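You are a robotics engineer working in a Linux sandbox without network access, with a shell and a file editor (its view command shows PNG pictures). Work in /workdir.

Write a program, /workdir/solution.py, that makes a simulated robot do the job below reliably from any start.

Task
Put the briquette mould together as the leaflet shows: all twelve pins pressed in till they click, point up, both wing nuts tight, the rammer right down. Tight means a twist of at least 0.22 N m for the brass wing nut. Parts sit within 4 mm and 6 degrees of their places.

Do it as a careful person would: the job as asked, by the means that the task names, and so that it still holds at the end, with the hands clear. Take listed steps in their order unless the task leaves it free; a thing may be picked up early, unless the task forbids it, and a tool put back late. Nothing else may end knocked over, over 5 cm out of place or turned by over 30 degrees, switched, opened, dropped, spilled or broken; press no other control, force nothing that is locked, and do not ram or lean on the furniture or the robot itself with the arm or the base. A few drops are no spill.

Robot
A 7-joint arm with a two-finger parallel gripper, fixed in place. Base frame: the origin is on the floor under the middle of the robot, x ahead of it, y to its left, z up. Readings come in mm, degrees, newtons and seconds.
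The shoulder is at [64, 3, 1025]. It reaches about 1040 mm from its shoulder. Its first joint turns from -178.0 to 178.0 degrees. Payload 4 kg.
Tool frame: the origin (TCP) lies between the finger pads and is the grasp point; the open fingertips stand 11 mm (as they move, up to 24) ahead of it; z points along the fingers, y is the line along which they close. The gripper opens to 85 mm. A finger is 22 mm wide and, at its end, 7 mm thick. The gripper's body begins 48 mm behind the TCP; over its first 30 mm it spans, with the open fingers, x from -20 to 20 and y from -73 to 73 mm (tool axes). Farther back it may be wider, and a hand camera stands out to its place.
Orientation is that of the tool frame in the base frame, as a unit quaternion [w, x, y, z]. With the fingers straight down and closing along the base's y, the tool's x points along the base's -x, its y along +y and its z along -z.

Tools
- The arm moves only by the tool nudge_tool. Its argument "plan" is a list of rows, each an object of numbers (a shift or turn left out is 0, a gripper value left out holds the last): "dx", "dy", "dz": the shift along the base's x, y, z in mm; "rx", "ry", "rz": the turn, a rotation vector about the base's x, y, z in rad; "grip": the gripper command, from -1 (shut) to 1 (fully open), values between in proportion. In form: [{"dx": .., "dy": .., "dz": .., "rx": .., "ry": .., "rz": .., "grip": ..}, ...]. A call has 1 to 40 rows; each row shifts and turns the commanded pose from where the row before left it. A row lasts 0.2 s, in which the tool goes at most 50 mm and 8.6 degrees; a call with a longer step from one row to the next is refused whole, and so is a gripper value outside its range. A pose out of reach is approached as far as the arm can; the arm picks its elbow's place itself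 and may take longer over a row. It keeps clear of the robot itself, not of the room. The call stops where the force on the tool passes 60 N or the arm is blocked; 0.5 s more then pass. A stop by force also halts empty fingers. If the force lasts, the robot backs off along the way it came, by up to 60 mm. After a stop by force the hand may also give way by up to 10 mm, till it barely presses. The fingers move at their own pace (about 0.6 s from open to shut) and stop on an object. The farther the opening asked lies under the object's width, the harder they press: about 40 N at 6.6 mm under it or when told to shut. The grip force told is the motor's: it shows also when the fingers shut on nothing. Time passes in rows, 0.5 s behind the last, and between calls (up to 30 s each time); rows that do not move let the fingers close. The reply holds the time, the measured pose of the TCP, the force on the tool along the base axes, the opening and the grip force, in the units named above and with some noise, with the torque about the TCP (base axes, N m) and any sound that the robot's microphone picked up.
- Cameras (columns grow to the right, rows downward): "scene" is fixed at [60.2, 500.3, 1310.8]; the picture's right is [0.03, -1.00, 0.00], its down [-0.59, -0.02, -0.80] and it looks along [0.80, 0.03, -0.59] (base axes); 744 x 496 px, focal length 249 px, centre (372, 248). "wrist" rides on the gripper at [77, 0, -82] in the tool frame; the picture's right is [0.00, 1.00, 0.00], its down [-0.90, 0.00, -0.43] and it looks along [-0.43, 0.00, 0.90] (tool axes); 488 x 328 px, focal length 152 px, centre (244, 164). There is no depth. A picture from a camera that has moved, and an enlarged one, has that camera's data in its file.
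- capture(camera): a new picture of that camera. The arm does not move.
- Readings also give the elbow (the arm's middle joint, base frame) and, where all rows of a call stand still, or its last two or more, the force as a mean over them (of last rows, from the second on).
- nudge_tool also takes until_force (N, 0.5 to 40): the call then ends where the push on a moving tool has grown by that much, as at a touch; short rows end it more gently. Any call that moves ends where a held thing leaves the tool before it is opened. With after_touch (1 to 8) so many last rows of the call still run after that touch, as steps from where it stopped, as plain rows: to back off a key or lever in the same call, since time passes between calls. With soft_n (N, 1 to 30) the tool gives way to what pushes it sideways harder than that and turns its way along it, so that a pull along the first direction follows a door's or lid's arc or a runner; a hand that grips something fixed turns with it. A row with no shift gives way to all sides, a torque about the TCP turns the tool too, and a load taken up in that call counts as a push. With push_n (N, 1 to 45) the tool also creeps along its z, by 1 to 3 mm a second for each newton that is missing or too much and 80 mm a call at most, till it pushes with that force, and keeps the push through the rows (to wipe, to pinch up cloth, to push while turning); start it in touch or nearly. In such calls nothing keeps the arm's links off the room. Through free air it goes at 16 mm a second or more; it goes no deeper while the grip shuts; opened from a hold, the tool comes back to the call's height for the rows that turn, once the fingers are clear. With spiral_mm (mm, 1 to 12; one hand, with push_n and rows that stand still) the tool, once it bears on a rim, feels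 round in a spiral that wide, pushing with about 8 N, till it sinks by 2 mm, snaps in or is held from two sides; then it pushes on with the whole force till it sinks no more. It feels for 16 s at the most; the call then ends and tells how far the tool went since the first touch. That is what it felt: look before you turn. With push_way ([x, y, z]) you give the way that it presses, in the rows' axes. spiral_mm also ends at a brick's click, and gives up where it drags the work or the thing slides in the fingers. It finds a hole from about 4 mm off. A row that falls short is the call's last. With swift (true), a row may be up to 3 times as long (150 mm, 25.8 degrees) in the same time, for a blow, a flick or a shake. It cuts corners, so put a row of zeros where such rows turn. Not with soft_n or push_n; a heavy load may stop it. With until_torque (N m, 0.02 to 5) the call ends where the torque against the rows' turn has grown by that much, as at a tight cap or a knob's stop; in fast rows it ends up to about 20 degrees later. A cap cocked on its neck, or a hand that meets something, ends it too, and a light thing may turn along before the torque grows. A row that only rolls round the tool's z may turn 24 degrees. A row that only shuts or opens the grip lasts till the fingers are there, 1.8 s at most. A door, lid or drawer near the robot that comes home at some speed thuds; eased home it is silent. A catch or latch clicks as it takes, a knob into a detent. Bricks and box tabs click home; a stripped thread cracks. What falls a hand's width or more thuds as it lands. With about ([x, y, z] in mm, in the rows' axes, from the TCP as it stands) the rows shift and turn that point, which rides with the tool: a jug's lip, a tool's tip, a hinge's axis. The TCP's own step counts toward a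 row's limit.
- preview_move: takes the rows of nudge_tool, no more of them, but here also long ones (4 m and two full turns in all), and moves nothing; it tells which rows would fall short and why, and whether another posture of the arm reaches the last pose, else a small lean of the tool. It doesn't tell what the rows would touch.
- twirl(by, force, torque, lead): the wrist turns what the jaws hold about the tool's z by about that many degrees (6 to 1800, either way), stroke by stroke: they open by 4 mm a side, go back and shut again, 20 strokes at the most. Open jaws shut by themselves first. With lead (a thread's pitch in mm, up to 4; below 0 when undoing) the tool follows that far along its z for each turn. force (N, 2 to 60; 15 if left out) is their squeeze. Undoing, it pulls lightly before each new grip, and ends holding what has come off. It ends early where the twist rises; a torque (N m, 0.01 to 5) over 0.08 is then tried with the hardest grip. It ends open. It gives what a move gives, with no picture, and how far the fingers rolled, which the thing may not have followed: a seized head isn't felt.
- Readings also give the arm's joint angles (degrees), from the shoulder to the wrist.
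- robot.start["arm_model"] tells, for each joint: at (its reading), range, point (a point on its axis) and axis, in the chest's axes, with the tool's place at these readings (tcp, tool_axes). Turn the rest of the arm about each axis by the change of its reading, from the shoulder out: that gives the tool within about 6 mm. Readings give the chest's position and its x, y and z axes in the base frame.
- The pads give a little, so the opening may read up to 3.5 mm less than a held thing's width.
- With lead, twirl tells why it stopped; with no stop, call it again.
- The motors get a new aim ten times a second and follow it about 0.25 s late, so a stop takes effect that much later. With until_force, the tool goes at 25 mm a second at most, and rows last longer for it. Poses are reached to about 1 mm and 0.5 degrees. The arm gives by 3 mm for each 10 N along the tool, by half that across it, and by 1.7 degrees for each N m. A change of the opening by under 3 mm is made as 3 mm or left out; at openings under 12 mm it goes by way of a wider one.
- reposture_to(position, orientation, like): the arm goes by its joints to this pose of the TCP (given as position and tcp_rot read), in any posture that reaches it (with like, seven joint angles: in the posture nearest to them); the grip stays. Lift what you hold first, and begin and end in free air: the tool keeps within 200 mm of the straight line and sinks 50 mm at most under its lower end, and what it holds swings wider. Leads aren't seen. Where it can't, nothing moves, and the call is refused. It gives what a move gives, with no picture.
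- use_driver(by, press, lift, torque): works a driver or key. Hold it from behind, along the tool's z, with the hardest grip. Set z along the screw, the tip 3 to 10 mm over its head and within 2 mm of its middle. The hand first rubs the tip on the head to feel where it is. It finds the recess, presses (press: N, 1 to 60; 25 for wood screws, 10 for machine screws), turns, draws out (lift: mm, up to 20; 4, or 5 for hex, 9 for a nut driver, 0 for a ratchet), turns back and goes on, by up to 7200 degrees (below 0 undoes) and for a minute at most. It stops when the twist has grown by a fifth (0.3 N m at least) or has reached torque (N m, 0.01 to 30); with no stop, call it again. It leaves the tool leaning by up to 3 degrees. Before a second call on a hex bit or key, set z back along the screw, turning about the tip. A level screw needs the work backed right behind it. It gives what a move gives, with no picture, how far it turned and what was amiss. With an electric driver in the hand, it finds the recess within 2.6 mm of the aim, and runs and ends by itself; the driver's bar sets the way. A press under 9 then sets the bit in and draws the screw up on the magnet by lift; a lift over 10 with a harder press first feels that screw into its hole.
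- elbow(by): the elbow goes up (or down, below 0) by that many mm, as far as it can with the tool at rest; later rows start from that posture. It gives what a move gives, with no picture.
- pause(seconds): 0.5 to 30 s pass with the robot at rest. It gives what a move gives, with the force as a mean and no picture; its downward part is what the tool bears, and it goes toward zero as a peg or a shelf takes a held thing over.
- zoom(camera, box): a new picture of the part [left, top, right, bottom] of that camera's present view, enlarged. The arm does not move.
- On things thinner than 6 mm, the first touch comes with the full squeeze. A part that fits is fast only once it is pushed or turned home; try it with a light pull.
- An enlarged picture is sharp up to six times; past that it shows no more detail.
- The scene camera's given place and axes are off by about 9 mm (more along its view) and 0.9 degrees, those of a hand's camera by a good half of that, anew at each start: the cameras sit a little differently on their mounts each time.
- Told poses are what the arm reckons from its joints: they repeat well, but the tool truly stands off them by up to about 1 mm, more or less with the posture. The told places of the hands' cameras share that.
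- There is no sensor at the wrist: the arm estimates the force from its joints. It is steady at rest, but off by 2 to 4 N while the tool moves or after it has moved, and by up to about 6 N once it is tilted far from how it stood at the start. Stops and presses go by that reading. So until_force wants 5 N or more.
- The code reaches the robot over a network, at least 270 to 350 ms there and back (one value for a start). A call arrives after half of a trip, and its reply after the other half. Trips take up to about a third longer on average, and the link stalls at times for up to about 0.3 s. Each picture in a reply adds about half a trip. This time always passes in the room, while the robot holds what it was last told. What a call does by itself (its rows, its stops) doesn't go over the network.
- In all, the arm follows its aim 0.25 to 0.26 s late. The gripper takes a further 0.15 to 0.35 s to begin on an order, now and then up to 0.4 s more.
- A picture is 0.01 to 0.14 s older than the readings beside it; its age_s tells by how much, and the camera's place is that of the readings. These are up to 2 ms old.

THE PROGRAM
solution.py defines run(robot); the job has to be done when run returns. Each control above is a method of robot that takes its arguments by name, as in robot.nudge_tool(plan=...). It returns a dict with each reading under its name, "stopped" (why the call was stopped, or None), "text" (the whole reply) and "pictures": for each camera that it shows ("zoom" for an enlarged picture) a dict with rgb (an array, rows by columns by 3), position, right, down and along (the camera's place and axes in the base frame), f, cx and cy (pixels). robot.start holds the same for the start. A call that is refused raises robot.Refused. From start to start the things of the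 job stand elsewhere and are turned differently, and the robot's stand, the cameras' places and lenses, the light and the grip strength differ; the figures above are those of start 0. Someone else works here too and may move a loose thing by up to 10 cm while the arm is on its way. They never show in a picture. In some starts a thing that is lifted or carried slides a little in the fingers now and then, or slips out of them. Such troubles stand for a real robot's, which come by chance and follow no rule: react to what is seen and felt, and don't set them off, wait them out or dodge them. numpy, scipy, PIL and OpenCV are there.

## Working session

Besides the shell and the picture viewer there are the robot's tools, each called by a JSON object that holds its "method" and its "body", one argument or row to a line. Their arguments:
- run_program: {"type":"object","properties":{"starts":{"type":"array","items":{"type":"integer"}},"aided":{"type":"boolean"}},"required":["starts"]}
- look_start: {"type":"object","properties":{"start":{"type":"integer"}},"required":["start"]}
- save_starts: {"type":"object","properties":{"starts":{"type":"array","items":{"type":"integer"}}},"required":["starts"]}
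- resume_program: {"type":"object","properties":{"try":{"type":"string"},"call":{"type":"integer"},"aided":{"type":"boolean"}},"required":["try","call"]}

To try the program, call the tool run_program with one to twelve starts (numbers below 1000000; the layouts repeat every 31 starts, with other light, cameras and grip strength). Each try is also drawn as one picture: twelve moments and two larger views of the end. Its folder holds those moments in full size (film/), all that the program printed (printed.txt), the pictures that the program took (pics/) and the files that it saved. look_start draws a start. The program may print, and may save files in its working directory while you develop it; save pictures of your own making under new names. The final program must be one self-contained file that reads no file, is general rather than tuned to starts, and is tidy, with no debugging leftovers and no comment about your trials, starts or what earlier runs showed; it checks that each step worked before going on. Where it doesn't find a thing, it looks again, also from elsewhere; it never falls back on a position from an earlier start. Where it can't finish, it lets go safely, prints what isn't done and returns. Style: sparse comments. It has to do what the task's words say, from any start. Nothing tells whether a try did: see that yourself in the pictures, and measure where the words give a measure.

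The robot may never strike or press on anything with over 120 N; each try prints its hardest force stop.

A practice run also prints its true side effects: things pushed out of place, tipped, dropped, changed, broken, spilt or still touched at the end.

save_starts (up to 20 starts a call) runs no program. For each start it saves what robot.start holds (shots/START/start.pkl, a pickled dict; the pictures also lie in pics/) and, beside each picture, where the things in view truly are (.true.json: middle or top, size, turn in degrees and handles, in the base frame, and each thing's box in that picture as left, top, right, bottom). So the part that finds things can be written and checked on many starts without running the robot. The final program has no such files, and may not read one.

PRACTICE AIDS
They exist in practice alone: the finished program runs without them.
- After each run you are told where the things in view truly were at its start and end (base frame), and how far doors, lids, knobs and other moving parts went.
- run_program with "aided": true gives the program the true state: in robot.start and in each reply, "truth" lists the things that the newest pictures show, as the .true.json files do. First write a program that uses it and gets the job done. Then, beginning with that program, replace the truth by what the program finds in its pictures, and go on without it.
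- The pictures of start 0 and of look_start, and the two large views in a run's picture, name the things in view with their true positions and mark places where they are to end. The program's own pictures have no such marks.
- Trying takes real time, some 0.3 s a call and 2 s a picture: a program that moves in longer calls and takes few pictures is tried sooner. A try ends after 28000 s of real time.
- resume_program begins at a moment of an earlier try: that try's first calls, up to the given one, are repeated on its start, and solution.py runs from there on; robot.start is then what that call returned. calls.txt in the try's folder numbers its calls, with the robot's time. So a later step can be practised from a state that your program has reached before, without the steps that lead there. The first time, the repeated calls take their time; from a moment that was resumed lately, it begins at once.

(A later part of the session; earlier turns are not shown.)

```bash
cd /workdir; wc -l src/*.py; cat dev/build.sh; cat src/z_run.py; cat src/e_arm.py
```

```text
   113 src/a_geom.py
   358 src/b_view.py
    97 src/c_parts.py
   135 src/c_pin.py
    63 src/d_nut.py
   132 src/d_room.py
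    92 src/d_tumble.py
   173 src/e_arm.py
   370 src/f_bench.py
   764 src/g_job.py
    34 src/z_run.py
  2331 total
# build.sh [dev script]: sources + dev wrapper + script -> solution.py ; no argument: the final program
cd /workdir
if [ -z "$1" ]; then cat src/[a-z]_*.py | grep -v '# dev$' > solution.py; else cat src/[a-y]_*.py dev/wrap.py $1 > solution.py; fi
python -m py_compile solution.py && wc -l solution.py


# ---------------------------------------------------------------- the leaflet

def run(robot):
    job = Job(robot)
    steps = [("find the base", job.find_base),
             ("calibrate the hand camera", job.calibrate),
             ("look over the board", job.survey),
             ("find the pins", job.find_pins),
             ("press in the pins", job.press_pins),
             ("put the lifter over the pins", job.fit_lifter),
             ("check the pins", job.check_pins),
             ("find the wing nuts", job.find_nuts),
             ("put the barrel on", job.fit_barrel),
             ("put on the first wing nut", lambda: job.fit_nut("nut 0", STUD_AT)),
             ("put on the second wing nut", lambda: job.fit_nut("nut 1", -STUD_AT)),
             ("tighten the second wing nut", lambda: job.tighten("nut 1", -STUD_AT)),
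             ("tighten the first wing nut", lambda: job.tighten("nut 0", STUD_AT)),
             ("check the second wing nut", lambda: job.tighten("nut 1", -STUD_AT)),
             ("push the rammer right down", job.fit_rammer)]
    for k, (what, step) in enumerate(steps):
        try:
            job.attempt(step)
            checkpoint(job, str(k))  # dev
        except Exception as why:
            note(traceback.format_exc())  # dev
            with suppress(Trouble):
                job.let_go()
            print(f"Could not {what}: {why}.")
            print("Not done: " + "; ".join(name for name, _ in steps[k:]) + ".")
            return
    job.arm.rise(80, width=85)
    print("The mould is assembled.")
# ---------------------------------------------------------------- the arm

UPPER_ARM, FOREARM, WRIST_BACK, WRIST_REACH = 420.8, 314.3, 309.7, 722.0


class Arm:
    """Moves the tool between poses and takes pictures. aim is the pose last commanded."""

    def __init__(self, robot):
        self.robot, self.reply = robot, robot.start
        self.shoulder = np.array(robot.start["chest position"]) + [60.0, 0.0, 0.0]
        self.aim = self.pose
        self.wide = robot.start["pictures"]["wrist"]
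        self.told_mount = inv(self.pose) @ View(self.wide).told
        self.mount = self.told_mount.copy()
        self.heard = ""

    @property
    def pose(self):
        T = shift(*self.reply["position"])
        T[:3, :3] = Rotation.from_quat(np.roll(self.reply["tcp_rot"], -1)).as_matrix()
        return T

    @property
    def width(self):
        return self.reply["gripper_width"]

    @property
    def clicked(self):
        return "snap" in self.heard or "click" in self.heard

    @property
    def wound_up(self):
        """True in a posture that leaves the wrist little room to turn."""
        joints = self.reply["joint angles"]
        return abs(joints[2]) > 60 or abs(joints[4]) > 90

    def azimuth(self, p):
        return heading(np.asarray(p)[:2] - self.shoulder[:2])

    def wrist(self, T):
        return apply(T, [0, 0, -WRIST_BACK]) - self.shoulder

    def slack(self, T):
        """About how many mm the pose is from the arm's limits, with the elbow on top."""
        wrist = self.wrist(T)
        d = norm(wrist)
        slope = np.arcsin(wrist[2] / d) - np.arccos(np.clip((FOREARM ** 2 + d ** 2 - UPPER_ARM ** 2) / (2 * FOREARM * d), -1, 1))
        bend = np.degrees(np.arccos(np.clip(polar(np.cos(slope), heading(wrist), np.sin(slope)) @ T[:3, 2], -1, 1)))
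        return min(WRIST_REACH - d, d - 285, 2 * (110 - bend))

    def within_reach(self, T):
        """The pose, if it is too far, leaning outward a little and then drawn in."""
        def over(wrist):
            return max(norm(wrist[:2]) - np.sqrt(max((WRIST_REACH + 4) ** 2 - wrist[2] ** 2, 0)), 0)
        az = heading(self.wrist(T))
        T = moved(T, np.r_[0, 0, 0, polar(min(over(self.wrist(T)) / 5, 5), az - 90)])
        return shift(*polar(-over(self.wrist(T)), az)) @ T

    def eased(self, T):
        """The pose, set more upright as far as the arm needs it."""
        upright = between(T, down(T[:3, 3], self.roll_of(T)))
        poses = (self.within_reach(moved(T, s * upright)) for s in np.linspace(0, 1, 13))
        return next((P for P in poses if self.slack(P) > -6), T)

    def roll_of(self, T):
        """The tool's yaw, unwrapped the way that the last joint can turn."""
        az = self.azimuth(T[:3, 3])
        return az + wrap(heading(T[:, 1]) + 90 - az)

    def path(self, A, B, step, angle):
        ya, yb = self.roll_of(A), self.roll_of(B)
        level = turn(z=-ya) @ A
        lean = between(level, turn(z=-yb) @ B)[3:]
        way = B[:3, 3] - A[:3, 3]
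        n = int(max(norm(way) / step, (abs(yb - ya) + norm(lean)) / angle)) + 1
        out = []
        for s in np.arange(1, n + 1) / n:
            T = turn(z=ya + s * (yb - ya)) @ turn(*(s * lean)) @ level
            T[:3, 3] = A[:3, 3] + s * way
            out.append(self.within_reach(T) if norm(way) > 25 else T)
        return out

    def run(self, poses, width=None, **stops):
        """Sends the poses as rows. True if the tool was stopped on the way."""
        self.heard = ""
        for k in range(0, len(poses), 40):
            chunk, start = poses[k:k + 40], self.aim
            steps = [between(a, b) for a, b in zip([start] + chunk, chunk)]
            rows = [dict(zip(("dx", "dy", "dz", "rx", "ry", "rz"), np.r_[d[:3], np.radians(d[3:])].tolist())) for d in steps]
            if width is not None:
                rows[0]["grip"] = float(np.clip(width / 42.5 - 1, -1, 1))
            try:
                self.reply = self.robot.nudge_tool(plan=rows, **stops)
            except self.robot.Refused as why:
                raise Snag(f"a move was refused ({why})") from why
            self.heard += str(self.reply.get("heard") or "")
            self.aim = chunk[-1]
            if self.reply["stopped"] or "out of reach" in self.reply["text"]:
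                self.aim = self.stopped_at([start] + chunk) if stops else self.pose
                return True
        return False

    def stopped_at(self, poses):
        """The place on the commanded way that is nearest to where the tool stands."""
        here = self.pose
        fine = [moved(a, s * between(a, b)) for a, b in zip(poses, poses[1:]) for s in np.linspace(0, 1, 11)]
        return min(fine, key=lambda T: norm(between(T, here)))

    def move(self, *goals, width=None, step=45.0, angle=7.5, still=0, **stops):
        poses, at = [], self.aim
        for goal in goals:
            poses += poses[-1:] + self.path(at, goal, step, angle)
            at = poses[-1]
        return self.run(poses + poses[-1:] * still, width, **stops)

    def settle(self):
        """In free air, takes up where the tool really comes to stand, which changes with posture and load."""
        error = between(self.aim, self.pose)
        self.aim = moved(self.aim, error if norm(error) > 0.9 else error / 2)

    def rise(self, by, width=None, step=30.0):
        self.move(shift(z=by) @ self.aim, width=width, step=step, still=1)
        self.settle()

    def grip(self, width):
        self.run([self.aim] * 2, width)
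        return self.width

    def touch(self, depth, force=7.0, step=4.0):
        """Goes down by depth at most. True if it met something."""
        return self.move(shift(z=-depth) @ self.aim, step=step, until_force=force)

    def reposture(self, T):
        az = self.azimuth(T[:3, 3])
        q = np.roll(Rotation.from_matrix(T[:3, :3]).as_quat(), 1)
        try:
            self.reply = self.robot.reposture_to(position=T[:3, 3].tolist(), orientation=q.tolist(),
                                                 like=[az, 20, 0, 80, 0, 80, self.roll_of(T) - az])
        except self.robot.Refused:
            return False
        self.aim = self.pose
        return True

    def look(self, target=None, radius=None):
        """A wrist picture, enlarged so that it just holds a ball of that radius about the target."""
        if target is None:
            pic = self.robot.capture(camera="wrist")["pictures"]["wrist"]
        else:
            wide = View(self.wide, self.pose, self.mount)
            size = np.array(wide.free.shape[::-1], float)
            uv = wide.project(np.asarray(target) + radius * (wide.pose[:3, :2] @ polar(1.0, np.arange(0, 360, 30))[:, :2].T).T)
            half = size / 2 * np.clip((np.ptp(uv, axis=0) / size).max(), 1 / 6, 1)
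            mid = np.clip((uv.min(0) + uv.max(0)) / 2, half, size - half)
            pic = self.robot.zoom(camera="wrist", box=np.r_[mid - half, mid + half].round().astype(int).tolist())["pictures"]["zoom"]
        tool = View(pic).told @ inv(self.told_mount)
        tool[:3, 3] = self.reply["position"]
        return View(pic, tool, self.mount, self.width)

    def viewpoint(self, target, floor, side=0.0, lean=0.0):
        """A pose for looking at the target with the fingertips at the height floor.

        side turns the view away from the robot's direction, lean slants it outward."""
        for yaw in self.azimuth(target) + side * np.array([1, 0.7, 0.4, 0]):
            for slant in lean + np.arange(0, 60, 4.0):
                for tilt in np.arange(max(slant - 10, 0), min(slant + 27, 66), 4.0):
                    T = down([0, 0, floor + 24], yaw, tilt)
                    eye = (T @ self.mount)[:3, 3]
                    T[:2, 3] = target[:2] - eye[:2] - polar((eye[2] - target[2]) * np.tan(np.radians(slant)), yaw)[:2]
                    if self.slack(T) > 0:
                        return T
        return self.eased(T)
```

```bash
cd /workdir; cat src/f_bench.py
```

```text
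# ---------------------------------------------------------------- the job

class Bench:
    """What is known of the table, and the moves that every step uses. things: name -> pose."""

    def __init__(self, robot):
        self.robot, self.arm = robot, Arm(robot)
        self.things = {}
        self.seated, self.fitted = set(), set()
        self.held, self.held_width, self.lost_at, self.put_off = None, 0.0, {}, {}
        self.tried, self.doubted, self.fallen = [], set(), set()

    @property
    def base(self):
        return self.things["base"]

    def level(self, above_base=0.0):
        return self.base[2, 3] + above_base

    def on_base(self, x, y, z=0.0):
        return apply(self.base, [x, y, z])

    def bulk(self, name, T=None):
        return [apply(self.things[name] if T is None else T, P) for P in BULK[name.split()[0]]]

    def relief(self, without=None, extra=()):
        pieces = [P for name in self.things if name != without for P in self.bulk(name)]
        pieces += [P for k in self.seated for P in self.bulk("pin", self.base @ shift(*HOLES[k] - PIN_DEPTH * UP))]
        return Relief(self.base[:3, 3], self.level(-BASE_THICK - BOARD_THICK), pieces + list(extra))

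    def ceiling(self):
        return max(P[:, 2].max() for name in self.things for P in self.bulk(name))

    def go_over(self, goal, width):
        """Takes the empty hand up, over everything on the table, and down to the goal. True if it was stopped."""
        arm = self.arm
        hand = np.r_[finger_points(0), finger_points(85), BODY]
        top = max(self.level(STUD_TOP + 20 * ("barrel" in self.fitted)), self.ceiling())
        z = top + 16 - min((hand @ T[2, :3]).min() for T in (arm.aim, goal))
        way = [arm.eased(shift(z=z - T[2, 3]) @ T) for T in (arm.aim, goal) if T[2, 3] < z - 1]
        return arm.move(*way, goal, width=width, still=2)

    def unwind(self):
        """High over the table, brings the arm back to a posture with the elbow on top."""
        arm = self.arm
        arm.move(arm.eased(shift(z=max(self.level(280) - arm.aim[2, 3], 1)) @ arm.aim), still=1)
        az = arm.azimuth(arm.aim[:3, 3])
        for reach, height in ((480, 280), (560, 330), (400, 330)) if arm.pose[2, 3] > self.level(200) else ():
            if arm.reposture(down(np.r_[arm.shoulder[:2], self.level(height)] + polar(reach, az), az)):
                return note('unwound', reach, arm.reply['joint angles'])  # dev
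                return

    def travel(self, goal, width=None):
        arm = self.arm
        if arm.wound_up:
            self.unwind()
        stopped = self.go_over(goal, width)
        if not arm.reply["stopped"] and (stopped or arm.wound_up and tilt_of(goal) < 35):
            self.unwind()
            stopped = self.go_over(goal, width)
        if stopped:
            arm.rise(30)
            raise Snag("the hand was stopped on its way")
        arm.settle()

    def view(self, target, radius, side=0.0, lean=0.0, above=STUD_TOP + 25, width=None):
        self.travel(self.arm.viewpoint(target, max(self.level(above), self.ceiling() + 8), side, lean), width)
        return self.arm.look(target, radius)

    def low_way(self, goal, vias, relief, points):
        """Poses from here by the vias to above the goal, at each place just high enough for those tool points."""
        arm = self.arm
        stops = np.array([arm.aim[:3, 3], *vias, goal[:3, 3]])
        along = np.r_[0, np.cumsum(gap(stops[1:], stops[:-1]) + 1e-3)]
        poses = [arm.aim] + arm.path(arm.aim, goal, 8 * max(norm(stops[-1] - stops[0]), 1) / max(along[-1], 8), 3.0)
        s = np.linspace(0, along[-1], len(poses))
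        places = np.c_[np.interp(s, along, stops[:, 0]), np.interp(s, along, stops[:, 1]), np.zeros(len(s))]
        poses = [shift(*(p - T[:3, 3])) @ T for p, T in zip(places, poses)]
        need = np.array([16 - relief.above(apply(T, points), True) for T in poses])
        z = (need - 1.5 * np.maximum(abs(s[:, None] - s) - 12, 0)).max(1)
        z[0], z[-1] = max(z[0], stops[0, 2]), max(z[-1], stops[-1, 2])
        z = np.minimum(np.maximum.accumulate(z), np.maximum.accumulate(z[::-1])[::-1])
        return [shift(z=h) @ T for h, T in zip(z, poses)], z.mean() + 0.05 * along[-1]

    def carry(self, goal, routes=((),)):
        """Takes the held part to that pose of it, in another posture if a joint comes to its end."""
        stopped = self.go_low(goal, routes)
        if stopped and not self.arm.reply["stopped"]:
            self.unwind()
            self.check_hold()
            stopped = self.go_low(goal, routes)
        if stopped:
            raise Snag(f"the {self.held[0]} met something on its way")
        self.arm.settle()

    def go_low(self, goal, routes):
        """Takes the held part there by the lowest of the routes. True if it was stopped."""
        arm, (name, held) = self.arm, self.held
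        goal = arm.within_reach(goal @ inv(held))
        points = np.concatenate([finger_points(arm.width), BODY, *self.bulk(name, held)])
        relief = self.relief()
        way = min((self.low_way(goal, vias, relief, points) for vias in routes), key=lambda w: w[1])[0]
        rows = arm.path(arm.aim, way[0], 25, 7) + [way[0]]
        for T, after in zip(way[1:], way[2:]):
            d = between(rows[-1], after)
            if norm(d[:3]) > 22 or norm(d[3:]) > 7:
                rows += arm.path(rows[-1], arm.within_reach(T), 40, 8)
        rows += arm.path(rows[-1], arm.within_reach(way[-1]), 40, 8)
        stopped = arm.run(rows + rows[-1:] + arm.path(rows[-1], goal, 25, 7) + [goal] * 2)
        self.check_hold()
        return stopped

    def check_hold(self):
        """Gives up the move if the part has left the fingers, or only hangs at their tips."""
        arm, (name, held) = self.arm, self.held
        if "left the tool" not in (arm.reply["stopped"] or "") and arm.width > max(min(self.held_width - 4, 0.6 * self.held_width), 1):
            return
        note('DROP', name, arm.pose[:3, 3], arm.reply['stopped'], truth(name.split()[0], arm.pose[:3, 3], 200))  # dev
        T = arm.pose @ held
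        if arm.grip(0) > 1:
            self.held, self.held_width = (name, inv(arm.pose) @ shift(z=-15) @ T), arm.width
            raise Snag(f"the {name} slid in the fingers")
        self.held = None
        if name in TUMBLED:
            self.things[name] = stand(np.r_[T[:2, 3], self.relief().height(T[:3, 3] + disc(50)).max()], yaw_of(T))
            self.fallen.add(name)
        else:
            self.lost_at[name.split()[0]] = T[:3, 3]
        raise Snag(f"the {name} slipped from the fingers")

    def can_reach(self, tool, rise=0.0, back=35.0):
        arm = self.arm
        return (tool[2, 0] > -0.75 and tilt_of(tool) < 68 and abs(arm.roll_of(tool) - arm.azimuth(tool[:3, 3])) < 150
                and all(arm.slack(T) > 0 for T in (tool, shift(z=rise) @ tool, tool @ shift(z=-back))))

    def choose(self, name, grasps, goals, rise=(30, 30), own=(), costs=None):
        """The cheapest grasp with which the hand can take the part and set it at one of the goals, that goal and the cost.

        A grasp that was tried in vain costs more."""
        arm, relief, best = self.arm, self.relief(name), (None, None, np.inf)
        start = self.relief(name, own) if len(own) else relief

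        def strain(tool):
            return (tilt_of(tool) / 45) ** 2 + 0.004 * abs(arm.roll_of(tool) - arm.azimuth(tool[:3, 3]))

        def price(g):
            return g.cost + strain(g.tool) + 1.5 * sum((abs(T - g.tool)[:3] < (0.2, 0.2, 0.2, 8)).all() for T in self.tried)
        for first, g in sorted(((price(g), g) for g in grasps), key=lambda pair: pair[0]):
            if first > best[2]:
                break
            if not self.can_reach(g.tool, rise[0], g.run_in) or any(start.clearance(g.tool @ shift(z=-back), *widths) < 0.3 for back, widths in (
                    (0, (g.width, g.opening)), (15, (g.opening,)), (g.run_in, (g.opening,)))):
                continue
            relative = inv(self.things[name]) @ g.tool
            for goal, extra in zip(goals, costs or [0.0] * len(goals)):
                tool = goal @ relative
                cost = first + strain(tool) + extra
                if cost < best[2] and self.can_reach(tool, rise[1], g.run_in) and relief.clearance(tool, g.width, g.width + 8) > 0.5:
                    best = g, goal, cost
        return best

    def free_spot(self, name, radius, near, lane=160):
        """The nearest place on the board, within easy reach, with that much room around it and a lane for the hand before it."""
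        relief, board, shoulder = self.relief(name), self.things["board"], self.arm.shoulder
        spots = apply(board, box(np.arange(-440, 441, 10), np.arange(-170 + max(radius + 8, 62), 120, 10), (0,)))
        flat = abs(relief.height(spots[:, None] + disc(radius)) - board[2, 3]).max(1) < 1
        toward = (shoulder - spots) * [1, 1, 0] / gap(spots, shoulder)[:, None]
        before = spots[:, None, None] + np.arange(0, lane + 1, 20)[:, None, None] * toward[:, None, None] + polar(35, np.arange(0, 360, 30))
        flat &= relief.height(before, True).max((1, 2)) < board[2, 3] + 30
        if not flat.any():
            raise Trouble("no free place on the board")
        return min(spots[flat], key=lambda p: gap(p, near) + 10 * max(gap(p, shoulder) - 690, 0))

    def look_at(self, name, T):
        points = np.concatenate(self.bulk(name, T))
        middle = (points.min(0) + points.max(0)) / 2
        return self.arm.look(middle, norm(points - middle, axis=1).max() + 8)

    def take(self, name, grasp, shape):
        """Checks that the part is still there, shuts the fingers on it and lifts it a little. False if they did not get it."""
        arm, before, known = self.arm, grasp.tool @ shift(z=-grasp.run_in), self.things[name]
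        self.tried.append(grasp.tool)
        self.travel(before, grasp.opening)
        T, share = fit([self.look_at(name, known)], shape, known, (0.3, 0.3, 0.05, 0.05, 0.05, 0.5), (2, 1.5, 1))
        note('check', name, between(known, T), share)  # dev
        if share < 0.28 or gap(T[:3, 3], known[:3, 3]) > 2.5:
            return False
        self.things[name], tool = T, T @ inv(known) @ grasp.tool
        arm.move(tool, step=5, still=1, until_force=12)
        off = between(tool, arm.pose)
        width = arm.grip(0) if norm(off[:3]) < 3 else -9
        note('take', name, off, 'tilt', tilt_of(grasp.tool), 'width', grasp.width, width, arm.reply['force'], truth(name.split()[0], self.things[name][:3, 3]))  # dev
        if not max(grasp.width - 5, 0.5) < width < grasp.width + 4:
            arm.grip(grasp.opening)
            arm.move(before)
            arm.settle()
            return False
        self.held, self.held_width = (name, inv(arm.pose) @ self.things.pop(name)), width
        arm.move(shift(z=22) @ arm.aim, step=10, still=1)
        self.check_hold()
        arm.settle()
        return True

    def lower(self, goal, force=8.0, beyond=6.0):
        """Lowers the held part onto that pose till it bears. Returns how far above it the part stopped."""
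        arm, tool = self.arm, goal @ inv(self.held[1])
        arm.move(shift(z=arm.aim[2, 3] - tool[2, 3]) @ tool, step=14, angle=3, still=1)
        self.check_hold()
        arm.move(shift(z=-beyond) @ tool, step=5, until_force=force)
        self.check_hold()
        return arm.pose[2, 3] - tool[2, 3]

    def release(self, by=9.0, back=35.0):
        """Opens the fingers a little and draws them back along themselves."""
        arm, (name, held) = self.arm, self.held
        self.things[name], self.held = arm.pose @ held, None
        arm.grip(max(arm.width + by, 14))
        arm.move(arm.aim @ shift(z=-back), step=15, still=1)
        arm.settle()

    def set_down(self, goal, back=35.0):
        self.carry(shift(z=22) @ goal)
        left = self.lower(goal, 6.0, 8.0)
        note('set', self.held[0], left, self.arm.width, truth(self.held[0].split()[0], goal[:3, 3]))  # dev
        self.release(back=back)

    def let_go(self):
        """Sets down whatever the hand holds, as it is turned, and lifts the hand clear."""
        arm = self.arm
        try:
            if self.held:
                name, held = self.held
                points = np.concatenate(self.bulk(name, arm.pose @ held))
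                foot = foot_of(points)
                spot = self.free_spot(name, gap(points, foot).max() + 25 * (name[:3] in ("pin", "nut")), foot, 0)
                self.set_down(shift(*spot - foot) @ arm.pose @ held)
        except Trouble:
            if self.held:
                arm.touch(200, 6)
                self.release()
        arm.rise(40)

    def pushes(self, name, spine):
        """Ways to push a small part that lies along those points: the cost, the point met, its move, and where the middle goes."""
        relief, board, middle = self.relief(name), inv(self.things["board"]), spine[len(spine) // 2]
        around, length = disc(70), norm(spine[-1] - spine[0])
        for met in (spine[0], middle, spine[-1]):
            for way in polar(1.0, heading(spine[-1] - spine[0]) + np.arange(0, 360, 10)):
                inward, across = 2 * (middle - met) @ way / length, abs((spine[-1] - spine[0]) @ way) < 0.1 * length
                swings = inward < 0.8 and gap(met, middle) > 1
                if inward < -0.1 or gap(met, middle) < 1 and not across:
                    continue
                for far in (20, 35) if swings else (20, 35, 55, 75):
                    after = spine + np.outer(1 - swings * norm(spine - met, axis=1) / length, far * way)
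                    if relief.above(np.linspace(spine, after, 12)).min() < min(relief.above(spine), 2.5) - 0.5:
                        break
                    high = relief.height(after[:, None] + around) - after[:, 2:]
                    room = np.where(high > 0, norm(around, axis=1) - 28 - 0.3 * high, 10).min(1).max()
                    falls = relief.height(after[len(after) // 2]) < relief.height(middle) - 4
                    to_edge = (0.1 + 0.2 * falls) * max(-125 - apply(board, after)[:, 1].min(), 0) - (2 * falls + 3 * across) * min(board[1, :3] @ way, 0)
                    askew = 1 if swings else 0 if across else 8 * (1 - inward)
                    yield far / 50 - room / 4 + askew + falls + to_edge, met, far * way, after[len(after) // 2] - middle

    def shove(self, name, spine):
        """Pushes a small part that the fingers can't grip toward open ground. False if there is no way to."""
        arm, relief, own, fingers = self.arm, self.relief(name), self.relief(), finger_points(0)
        tools = [down([0, 0, 0], yaw, tilt) @ turn(z=roll) for tilt in (0, 15, 30, 45) for yaw in range(0, 360, 30) for roll in (0, 90)[:1 + (tilt > 0)]]
        tools = [shift(z=-apply(T, fingers)[:, 2].min()) @ T for T in tools]
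        best = np.inf, None, None, None
        for cost, met, move, gain in sorted(self.pushes(name, apply(self.things[name], spine)), key=lambda push: push[0]):
            frame = stand(met, heading(move))
            for tool, aside in ((T, aside) for T in tools for aside in (0, -0.4, 0.4, -0.8, 0.8)):
                price = cost + tilt_of(tool) / 25 + 2 * aside ** 2
                if price >= best[0]:
                    continue
                tip = apply(tool, fingers)
                tip = tip[tip[:, 2] < 6]
                start = frame @ shift(-tip[:, 0].max() - 10, (aside + 1) / 2 * np.ptp(tip[:, 1]) - tip[:, 1].max(), -3.5) @ tool
                path = [shift(*s * move * (1 + 5 / norm(move))) @ start for s in np.linspace(0, 1, 6)]
                price += 1.5 * sum(norm(T[:3, 3] - start[:3, 3]) < 12 for T in self.tried)
                if (price < best[0] and own.clearance(start, 0) > 0.3 and self.can_reach(start) and self.can_reach(path[-1])
                        and all(relief.clearance(T, 0) > 0.3 for T in path[::-1] + [start @ shift(z=-30), path[-1] @ shift(z=-30)])):
                    best = price, start, path[-1], gain
        _, start, end, gain = best
        note('shove', name, best[0], start is not None and (apply(inv(self.base), start[:3, 3]), round(tilt_of(start)), apply(inv(self.base), end[:3, 3])))  # dev
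        if start is None:
            return False
        self.tried.append(start)
        self.travel(start @ shift(z=-30), 0)
        if not arm.move(start, step=5, until_force=9):
            arm.move(end, step=2.5, until_force=9)
            self.things[name] = shift(*gain * gap(arm.aim[:3, 3], start[:3, 3]) / gap(end[:3, 3], start[:3, 3])) @ self.things[name]
        arm.move(arm.aim @ shift(z=-30), step=10, still=1)
        arm.settle()
        return True

    def press_on(self, p, force=10.0):
        """Presses on that place with shut fingers. Returns the height at which they stopped."""
        arm = self.arm
        self.travel(down(p + (tip_ahead(0) + 25) * UP, arm.azimuth(p)), 0)
        arm.touch(110, force)
        z = arm.pose[2, 3] - tip_ahead(0)
        arm.rise(p[2] + 25 - z)
        return z

    # ---- the base

    def base_in(self, view, centre, half, step, heights):
        """Likely poses of the base, best first."""
        found = sorted((f for dz in heights for f in search([view], base_shape(), centre + dz * UP, half, step)), key=lambda f: -f[1])
        return [T for k, (T, score) in enumerate(found)
                if score > 0.45 and all(gap(T[:3, 3], other[:3, 3]) > 90 for other, _ in found[:k])]

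    def find_base(self):
        arm = self.arm
        ahead = np.array([550.0, 0.0, arm.shoulder[2] - 260])
        places = [T[:3, 3] for T in self.base_in(View(self.robot.start["pictures"]["scene"]), ahead, 800, 4.0, (-30, 0, 30))[:3]]
        places += [np.r_[arm.shoulder[:2], ahead[2]] + polar(600, a) for a in (0, 30, 60, -30, -60, 90, -90)]
        for k, place in enumerate(places):
            T = arm.viewpoint(place, ahead[2] + 175, 0, -10)
            if k == 0:
                arm.reposture(T)
            arm.move(T, width=0, still=2)
            view = arm.look()
            for guess in self.base_in(view, np.r_[place[:2], ahead[2]], 300, 2.5, range(-45, 46, 15))[:2]:
                T, share = fit([view], base_shape(), guess, (30, 30, 30, 1, 1, 30), (10, 6, 4, 3))
                note('wrist', pp(T), share)  # dev
                if share > 0.7:
                    self.things["base"] = stand(T[:3, 3], arm.azimuth(T[:3, 3]) - 90 + wrap(yaw_of(T) - arm.azimuth(T[:3, 3]) + 90, 180))
                    return True
        raise Trouble("the base was not found")

    def calibrate(self):
        """Finds the wrist camera's true mount from views of the base, and its height by a touch."""
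        arm, views = self.arm, []
        for height, aside in ((185, [(55, -50, 125), (55, 50, 40), (55, -50, -40), (55, 50, -125)]),
                              (100, [(0, 0, -120), (0, 0, 120), (0, 0, 0)])):
            centre = self.on_base(0, 0)
            for x, y, side in aside:
                T = down(centre + height * UP, arm.azimuth(centre) + side) @ shift(-x, -y)
                arm.move(arm.within_reach(T), angle=8.3, still=2)
                views.append(arm.look(centre, 105))
            arm.mount[:] = arm.told_mount
            self.things["base"], share = calibrate(views, base_shape(), self.base, arm.mount)
            note('cal', pp(self.base), share, between(arm.told_mount, arm.mount))  # dev
            if share < 0.45:
                raise Trouble("the views of the base do not agree")
        arm.move(down(self.on_base(0, 0, 60), arm.roll_of(arm.aim)))
        if not arm.touch(65):
            raise Trouble("the base was not felt")
        error = arm.pose[2, 3] - tip_ahead(0) - self.level()
        arm.mount[2, 3] -= error
        self.things["base"] = stand(self.base[:3, 3] + error * UP, yaw_of(self.base))
        note('touch', error, pp(self.base))  # dev
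        arm.rise(120, width=30, step=45)
        return True

    def see_base(self, view=None):
        """Follows the base, which is loose, in a picture from where the hand is. False if it is not seen there."""
        view, T = view or self.arm.look(self.on_base(0, 0), 115), self.base
        for _ in range(3):
            last, (T, share) = T, fit([view], base_shape(self.seated, "barrel" in self.fitted), T, (0.5, 0.5, 0.05, 0.02, 0.02, 0.5))
            if norm(between(last, T)) < 1.5:
                break
        note('base', between(self.base, T)[[0, 1, 5]], share)  # dev
        if share > 0.5:
            self.things["base"] = stand(np.r_[T[:2, 3], self.level()], yaw_of(T))
        return share > 0.5
```

```bash
cd /workdir; sed -n 1,390p src/g_job.py
```

```text
ASIDE = polar(np.repeat([0.0, 2.0, 0.0, 4.0], [1, 6, 1, 6]), np.arange(0, 840, 60))


class Job(Bench):
    """The steps of the leaflet."""
    SHAPES = {"lifter": lifter_shape(), "barrel": barrel_shape(), "rammer": rammer_shape()}

    # ---- finding the parts

    def survey(self):
        """Finds the board, and roughly what stands on it."""
        places = [self.on_base(x, 70, -BASE_THICK) for x in (-260, 20, 300)]
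        views = [self.view(p, 900, 0, -12, 190, 0) for p in places]
        guess = self.base @ shift(0, 60, -BASE_THICK)
        T, share = fit(views, board_shape(), guess, (30, 30, 0.05, 0.02, 0.02, 30), (20, 10, 5, 3, 2))
        note('board', between(guess, T), share)  # dev
        self.things["board"] = stand(T[:3, 3], yaw_of(T)) if share > 0.5 else guess
        found = [(name, *f) for name in self.SHAPES for v, p in zip(views, places) for f in self.guesses(name, v, p, 260)]
        for name, T, score in sorted(found, key=lambda f: -f[2]):
            if name not in self.things and not self.taken(name, T):
                self.things[name] = T
                note('survey', name, pp(T), score, truth(name))  # dev
        return True

    def taken(self, name, T):
        others = set(self.SHAPES) & set(self.things) - self.fitted - {name}
        return any(gap(T[:3, 3], self.things[other][:3, 3]) < 40 for other in others)

    def guesses(self, name, view, place, half, heights=(-BASE_THICK,)):
        """Likely poses of the part about that place and their scores, best first."""
        found = [f for z in heights for f in search([view], self.SHAPES[name], np.r_[place[:2], self.level(z)], half)]
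        return sorted(((T, score - 0.15 * self.taken(name, T)) for T, score in found if score > 0.25), key=lambda f: -f[1])

    def places(self, name, likely):
        """Where to look for a part: where it was lost or is likely to be, then all over the board."""
        first = ([self.lost_at.pop(name)] if name in self.lost_at else []) + [likely]
        spots = [self.on_base(x, y) for y in (40, 190, -80) for x in (-380, -190, 0, 190, 380)]
        return [np.r_[p[:2], self.level(-BASE_THICK)] for p in first + sorted(spots, key=lambda p: gap(p, first[0]))]

    def measure(self, name, guess):
        """The part's pose from two close views, and the share of its edges that match.

        Only the inner holes tell the rammer from itself turned by 45 degrees."""
        shape, middle = self.SHAPES[name], apply(guess, [0, 0, 0.6 * self.SHAPES[name].level + 15 * (name == "rammer")])
        views = [self.view(middle, 108, side, 16, guess[2, 3] - self.level() + 145, 0) for side in (-50, 50)]
        level = fit(views, shape, stand(guess[:3, 3], yaw_of(guess)), LEVEL, (8, 5, 3, 1.5, 1))
        best = fit(views, shape, guess, FREE, (8, 5, 3, 1.5, 1))
        for lean in polar(9.0, np.arange(0, 360, 60)) if max(best[1], level[1]) < 0.65 else ():
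            best = max(best, fit(views, shape, moved(guess, np.r_[0, 0, 0, lean]), FREE, (10, 6, 4, 3, 1.5, 1)), key=lambda f: f[1])
        T = level[0] if level[1] > best[1] - 0.06 else best[0]
        return best_of((P, np.mean([fit([v], shape, P, (3, 3, 3, 1, 1, 2), (2.5, 1.5, 1))[1] for v in views]))
                       for P in [T, T @ turn(z=45)][:1 + (name == "rammer")])

    def measure_tumbled(self, name, place):
        """The pose of the part if it lies about there other than upright."""
        (solid, find), found = TUMBLED[name][:2], []
        for enough in (0.65, 0.55):
            views = [self.view(place, 165, side, lean, 150, 0) for side, lean in ((0, -10), (-70, 22), (0, 28), (70, 22))]
            found.append(find(views, place))
            T, share = best_of(found)
            note('tumbled', name, share, T is not None and pp(T), truth(name))  # dev
            if share < 0.4 or lean_of(T) < 25:
                return None
            if share > enough:
                return T
            place = apply(T, solid.middle)

    def locate(self, name):
        """Finds the part on the board or, where it may have fallen there, on the base."""
        for place in self.places(name, self.things.get(name, self.base)[:3, 3]):
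            if name in self.fallen and (T := self.measure_tumbled(name, place + 50 * UP)) is not None:
                self.things[name] = T
                return T
            on_base = int(gap(place, self.base[:3, 3]) < 130)
            view = self.view(place, 190, 0, -5, 150, 0)
            guesses = self.guesses(name, view, place, 190, (-BASE_THICK, 0, 22, 45, 69)[:1 + 4 * on_base])
            for guess in [self.base @ SEATS[name]] * on_base + [T for T, _ in guesses[:2 + 2 * on_base]]:
                T, share = self.measure(name, guess)
                note('locate', name, pp(guess), pp(T), share, truth(name))  # dev
                sunk = gap(T[:3, 3], self.base[:3, 3]) < 60 and T[2, 3] < self.level(SEATS[name][2, 3] - 4)
                if share > 0.51 + 0.08 * self.taken(name, T) and not sunk:
                    self.things[name] = T
                    return T
        trouble = Trouble if name in self.fallen else Snag
        self.fallen.add(name)
        raise trouble(f"the {name} was not found")

    def upend(self, name):
        """Stands up a part that has tumbled or is hemmed in, or else lays it so that this can be done next."""
        solid, _, holds, leans = TUMBLED[name]
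        T, grasps = self.things[name], [Grasp(g.tool @ turn(z=a), g.width, g.opening, g.cost, g.run_in) for g in holds() for a in (0, 180)]
        spot, relief = self.free_spot(name, 75, self.on_base(200, -40)), self.relief(name)

        def laid(*poses):
            poses = [turn(z=a) @ P for P in poses for a in range(0, 360, 24)]
            poses = [shift(*spot - foot_of(np.concatenate(self.bulk(name, P)))) @ P for P in poses]
            return [P for P in poses if relief.above(np.concatenate(self.bulk(name, P))) > -1]

        def option(start, goals, costs=None):
            self.things[name] = start
            return self.choose(name, [g.at(start) for g in grasps], goals, costs=costs)
        upright = laid(*(turn(y=lean) for lean in leans))
        grasp, goal, _ = option(T, upright)
        if grasp is None:
            lying = laid(T, turn(x=90), turn(x=-90))
            grasp, goal, _ = option(T, lying, [min(option(P, upright[::2])[2], 20) for P in lying])
        note('upend', name, grasp and (apply(inv(T), grasp.tool[:3, 3]), tilt_of(grasp.tool), 'to', pp(inv(self.base) @ goal), tilt_of(goal @ inv(T) @ grasp.tool)))  # dev
        if grasp is None:
            raise Trouble(f"the {name} cannot be reached")
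        self.fallen.add(name)
        if self.take(name, grasp, solid):
            self.see_held(solid)
            self.set_down(goal, grasp.run_in)
        return False

    def keep_base(self):
        """With a part in the hand, makes sure of where the base is."""
        arm, (name, held) = self.arm, self.held
        view = arm.look(self.on_base(0, 0), 140)
        for P in self.bulk(name, arm.pose @ held):
            view.hide(P)
        if not self.see_base(view):
            self.let_go()
            self.follow_base()
            raise Snag("the base was not seen in its place")

    def follow_base(self):
        for side in (0, 40, -40):
            if self.see_base(self.view(self.on_base(0, 0), 115, side, 0, 135, 0)):
                return
            for T in self.base_in(self.arm.look(), self.on_base(0, 0), 200, 2.5, (0,))[:1]:
                self.things["base"] = T @ turn(z=180 * (abs(wrap(yaw_of(T) - yaw_of(self.base))) > 90))
        raise Trouble("the base was lost from sight")

    def hover(self, shape, goal):
        """Carries the part there, and looks how it sits in the fingers and where the base is."""
        self.see_held(shape)
        self.carry(goal)
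        self.see_held(shape)
        self.keep_base()

    def see_held(self, shape):
        arm, (name, held) = self.arm, self.held
        known = arm.pose @ held
        T, share = fit([self.look_at(name, known)], shape, known, (5, 5, 3, 5, 5, 10), (8, 5, 3, 1.5, 1))
        note('held', name, between(known, T), share, pp(T), truth(name, T[:3, 3], 70))  # dev
        if share > 0.5:
            self.held = name, inv(arm.pose) @ T
        return share > 0.5

    def slip_on(self, shape, seat, clear, stops):
        """Lowers the held part over the pins to its seat on the base, looking again at each height in stops."""
        for aside in ((0, 0), (1.5, 0), (-1.5, 0), (0, 1.5), (0, -1.5)):
            self.hover(shape, self.base @ shift(z=clear) @ seat)
            for height in stops:
                left = self.lower(self.base @ shift(*aside, height) @ seat, 10, 0 if height else 10)
                note('slip on', self.held[0], height, left, self.arm.reply['force'], truth(self.held[0]))  # dev
                if left > 8:
                    self.doubted = set(self.seated)
                    break
                if height == stops[-1]:
                    return
                self.see_held(shape)
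        raise Snag(f"the {self.held[0]} does not go down")

    def check_seat(self, name, presses):
        """True if the part is seen on its seat, or else felt there when it is pressed down at those points of it."""
        seat, middle = SEATS[name] @ turn(z=180 * (self.things[name][:3, 0] @ self.base[:3, 0] < 0)), shift(z=self.SHAPES[name].level)
        T, share = self.measure(name, self.base @ seat)
        off = between(self.base @ seat @ middle, T @ middle)
        note('seat', name, off, share, truth(name))  # dev
        seated = share > 0.5 and norm(off[:3]) < 3.5 and norm(off[3:]) < 4
        for _ in range(2):
            if not seated:
                self.follow_base()
                high = [self.press_on(p + 60 * UP) - p[2] for p in apply(self.base @ seat, presses)]
                note('felt', np.array(high))  # dev
                seated = np.abs(high).max() < 2.5
        if seated:
            self.things[name] = self.base @ seat
            self.fitted.add(name)
        return seated

    def over_seat(self, T):
        """True if a part with that pose lies in line with its seat, however high."""
        return gap(T[:3, 3], self.base[:3, 3]) < 7 and abs(wrap(yaw_of(T) - yaw_of(self.base), 180)) < 6 and lean_of(T) < 15

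    def attempt(self, step, tries=18):
        """Repeats a step till it says that it has worked."""
        for _ in range(tries):
            why = "it did not work in several tries"
            try:
                if step():
                    self.tried = []
                    return
            except (Snag, ValueError, cv2.error) as snag:
                why = str(snag)
                isinstance(snag, Snag) or note(traceback.format_exc())  # dev
                note('SNAG', why)  # dev
                self.let_go()
        raise Trouble(why)

    # ---- the pins

    def pin_views(self, place):
        return [self.view(place, 135, side, lean, STUD_TOP + 55, 0) for side, lean in ((0, -12), (-45, 8), (45, 8))]

    def find_pins(self):
        for x, y in ((-230, 0), (230, 0), (-200, 130), (200, 130), (0, 160)):
            place = self.on_base(x, y, PIN_LENGTH - BASE_THICK)
            rack, score = find_rack(self.pin_views(place), place, 170)
            note('rack', pp(inv(self.base) @ rack), score)  # dev
            if score > 0.33:
                self.things["rack"] = rack
                for tip in apply(rack, RACK):
                    self.add_pin(stand(tip - PIN_LENGTH * UP))
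                return True
        raise Trouble("the pins were not found")

    def loose_pins(self):
        return [name for name in self.things if name.startswith("pin")]

    def add_pin(self, T):
        self.things[next(f"pin {k}" for k in range(99) if f"pin {k}" not in self.things)] = T

    def off_known_pins(self, *places):
        """True if none of the places lies in a pin or stud that is already known."""
        known = [self.things[name] for name in self.loose_pins()]
        known += [self.base @ shift(*HOLES[k] - PIN_DEPTH * UP) for k in self.seated]
        known += [self.base @ shift(x, 0, STUD_TOP - PIN_LENGTH) for x in (-STUD_AT, STUD_AT)]
        return all(off_pin(K, p) > 8 for K in known for p in places)

    def measure_pin(self, rough):
        """The pose of a pin not yet known that stands or lies about there, or None."""
        tip, middle = apply(rough, np.outer((PIN_LENGTH, 50), UP))
        views = [self.view(middle, 58, side, lean, 115, 0) for side, lean in ((-60, 22), (0, -8), (60, 22))]
        tips = find_tips(views, tip, 24, np.arange(-15, 16, 1.5)) if lean_of(rough) < 45 else []
        found = [(T, share - 0.58) for T, share in (fit_standing_pin(views, p) for p in list(filter(self.off_known_pins, tips))[:2]) if share]
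        if all(margin < 0.15 for _, margin in found):
            ground = Relief(middle, self.level(-BASE_THICK - BOARD_THICK), [self.bulk(name)[0] for name in ("board", "rack", "base")])
            T, share = fit_lying_pin(views, ground, middle)
            found.append((T, share - 0.4 - 0.15 * (lean_of(T) < 45)))
        note('measure pin', lean_of(rough) < 45, [(round(s, 2), apply(inv(self.base) @ T, [0, 0, 42.5]).round(), round(lean_of(T))) for T, s in found], truth('pin', middle, 22))  # dev
        found = [(T, margin) for T, margin in found if margin > 0 and self.off_known_pins(*apply(T, np.outer((10, 40, 70), UP)))]
        return max(found, key=lambda f: f[1])[0] if found else None

    def recount_pins(self, everywhere):
        """Looks for pins till all twelve are accounted for."""
        if not self.pins_missing():
            return
        self.follow_base()
        places = self.places("pin", self.base[:3, 3])
        places.insert(1, np.r_[self.things["rack"][:2, 3], places[0][2]])
        for place in places if everywhere else places[:3]:
            views, found = self.pin_views(place), []
            for rough in spot_pins(views, place, 135):
                mark = apply(rough, (PIN_LENGTH - 3 if lean_of(rough) < 45 else PIN_LENGTH / 2) * UP)
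                if self.off_known_pins(mark):
                    found.append((rough, mark, fit_standing_pin(views, mark + 3 * UP, ((0, 1), (7, 6)))[1] if lean_of(rough) < 45 else 0.62))
            for rough, mark, _ in sorted(found, key=lambda f: -f[2])[:5]:
                if self.off_known_pins(mark) and (T := self.measure_pin(rough)) is not None:
                    self.add_pin(T)
                    if not self.pins_missing():
                        return

    def pins_missing(self):
        return len(self.loose_pins()) + len(self.seated) < len(HOLES)

    def pin_spots(self, name, room, reach):
        """A few level places with that much room for a pin, and their costs.

        The best are near, within reach, away from the edge and from tall things, and open toward the robot."""
        relief, board = self.relief(name), self.things["board"]
        spots = np.r_[apply(board, box(np.arange(-420, 421, 15), np.arange(-110, 120, 15), (0,))),
                      apply(self.things["rack"], box((-44, 0, 44), (-25, 25), (-70,)))]

        def around(radius):
            return relief.height(spots[:, None] + disc(radius)) - spots[:, 2:]
        costs = (gap(spots, self.things[name][:3, 3]) / 300 + 0.03 * np.maximum(gap(spots, self.arm.shoulder) - reach, 0)
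                 + 0.5 * (around(85).max(1) > 30) + 0.03 * np.maximum(-70 - apply(inv(board), spots)[:, 1], 0))
        toward = (self.arm.shoulder - spots) * [1, 1, 0] / gap(spots, self.arm.shoulder)[:, None]
        for back in (70, 110, 150):
            costs += 0.7 * (relief.height((spots + back * toward)[:, None] + disc(40)).max(1) - spots[:, 2] > back - 50)
        costs[(abs(around(room)).max(1) > 1) | (around(45).max(1) > 30)] = np.inf
        chosen = []
        while len(chosen) < 4 and costs.min() < np.inf:
            chosen.append((spots[costs.argmin()], costs.min()))
            costs[gap(spots, chosen[-1][0]) < 80] = np.inf
        return chosen

    def right_pin(self, name):
        """Stands the pin where the hand can take it from above, or else lays it down flat end away. False if it can't be gripped."""
        rough = self.things.pop(name)
        self.lost_at["pin"], T = rough[:3, 3], self.measure_pin(rough)
        if T is None:
            return True
        relief, self.things[name], points = self.relief(), T, skin(PIN.pieces, 2.0)
        across = stand(T[:3, 3], heading(T[:, 2])) @ turn(y=lean_of(T))
        rolls = (0, -8, 8, -16, 16, -26, 26) if lean_of(T) > 60 else range(-80, 91, 20)
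        grasps = [g for z in (6, 14, 28, 42, 54, 64, 72) for roll in rolls for g in pinches(
            apply(T, points[abs(points[:, 2] - z) < 10]), apply(T, z * UP), (across @ turn(z=roll))[:3, 1], 12.0, relief, 0.03 * abs(z - 50))]
        axis = apply(T, np.outer(np.arange(0, 86, 5), UP))
        grasps = [g for g in grasps if not (abs(apply(shift(z=75) @ inv(g.tool), axis)) < (28, 40, 33)).all(1).any()]
        upright = [(stand(p, a), cost) for p, cost in self.pin_spots(name, 22, 690) for a in range(0, 360, 20)]
        lying = [(stand(p + 6 * UP, self.arm.azimuth(p) + 180 + a) @ turn(y=90) @ turn(z=roll) @ inv(across) @ T @ shift(z=-PIN_LENGTH / 2), cost + abs(a) / 30)
                 for p, cost in self.pin_spots(name, 52, 760) for a in (0, 25, -25, 50, -50, 90, -90, 180) for roll in (0, -20, 20)]
        for goals in (upright, lying):
            grasp, goal, _ = self.choose(name, grasps, [G for G, _ in goals], (15, 30), costs=[cost for _, cost in goals])
            note('right pin', name, len(grasps), grasp and (round(tilt_of(grasp.tool)), round(grasp.cost, 1), round(lean_of(goal)), apply(inv(self.base), goal[:3, 3]).round()))  # dev
            if grasp:
                if self.take(name, grasp, PIN):
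                    self.set_down(goal)
                return True
        return False

    def hole_yaw(self, k):
        """The fingers close along the ring of holes; the pin sits in them toward its middle."""
        inward = heading(self.on_base(0, 0) - apply(self.base, HOLES[k]))
        facing = abs(wrap(inward - self.arm.azimuth(self.on_base(0, 0)))) < 90
        return (inward, 4.0) if facing else (inward + 180, -4.0)

    def take_pin(self, name, k):
        """Takes a standing pin by its top, in the way that suits the hole. False if the pin is not yet in the hand."""
        arm, relief, known = self.arm, self.relief(name), self.things[name]
        top = known @ stand(PIN_LENGTH * UP, -yaw_of(known))
        yaw, offset = self.hole_yaw(k)

        def grasp(above=0.0):
            return top @ down([0, 0, above - PIN_GRIP], yaw, tilt) @ shift(-offset, 0, -tip_ahead(12))
        ways = [(0, yaw + a) for a in (0, 30, -30, 60, -60, 90, -90)] + [(t, arm.azimuth(top[:3, 3])) for t in (6, 10, 14)]
        for tilt, yaw in ways if lean_of(known) < 30 else ():
            if self.can_reach(grasp(), 80) and relief.clearance(grasp(), 12, 26) > 0.5:
                break
        else:
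            if not self.right_pin(name) and not (self.in_the_way(name) and self.shove(name, PIN_SPINE)):
                self.put_off[name] = len(self.seated)
            return False
        self.travel(grasp(PIN_GRIP + 32), 26)
        view = arm.look(apply(top, -15 * UP), 25)
        top, share = fit([view], standing_pin_shape(), top, (9, 9, 0.05, 0.5, 0.5, 0.01), (3, 2, 1, 0.7))
        note('pin', name, top[:3, 3] - apply(known, 85 * UP), lean_of(top), share, 'tilt', tilt)  # dev
        self.lost_at["pin"] = self.things.pop(name)[:3, 3]
        if share < 0.45 or not self.off_known_pins(apply(top, -25 * UP)):
            return False
        arm.move(grasp(), step=25, still=1)
        if not 8 < arm.grip(0) < 14:
            arm.grip(26)
            arm.rise(PIN_GRIP + 30)
            return False
        H = inv(arm.pose) @ top @ shift(z=-PIN_LENGTH)
        self.held = name, shift(H[0, 3], 0, H[2, 3]) @ turn(y=heading(-H[[2, 0], 2])) @ turn(x=180)
        self.held_width = arm.width
        arm.move(shift(*28 * top[:3, 2]) @ arm.aim, step=14)
        self.check_hold()
        return True

    def set_pin(self, k):
        """Brings the held pin in from the side, low over the base, and presses it into the hole."""
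        arm, corner = self.arm, np.sign(HOLES[k])

        def over(height, aside=(0, 0)):
            return stand(apply(self.base, HOLES[k] + np.r_[aside[:2], height]), self.hole_yaw(k)[0])
        side = np.sign(apply(inv(self.base), arm.aim[:3, 3])[0])
        lane = [self.on_base(side * 125, corner[1] * 45), self.on_base(side * 60, corner[1] * 45)]
        around = [self.on_base(x * side, corner[1] * 66) for x in (30, -25)]
        beside = np.maximum(HOLES[k] + 27 * corner, (-99, -42, 0)) - HOLES[k]
        self.carry(over(26, beside), [(), lane, lane + around, lane[1:], lane[1:] + around])
        if not self.see_base():
            self.carry(over(PIN_LENGTH + 20))
            self.keep_base()
            self.carry(over(26, beside))
        rim = PIN_DEPTH
        for aside in ASIDE:
            left = self.lower(over(-PIN_DEPTH, aside), 12, 10)
            note('in', k, left, arm.heard, arm.reply['force'])  # dev
            clicked, rim, z = arm.clicked, max(rim, left), arm.pose[2, 3]
            if clicked or left < rim - 4:
                clicked = (clicked or self.push(22, 13)) | self.push(22, 13)
                self.check_hold()
                if clicked or left + arm.pose[2, 3] - z < rim - 8:
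                    break
            arm.move(shift(z=16) @ arm.aim, step=10, still=1)
        else:
            raise Snag("a pin did not find its hole")
        arm.grip(16.5)
        self.held = None
        arm.rise(PIN_GRIP + 30)
        if clicked:
```

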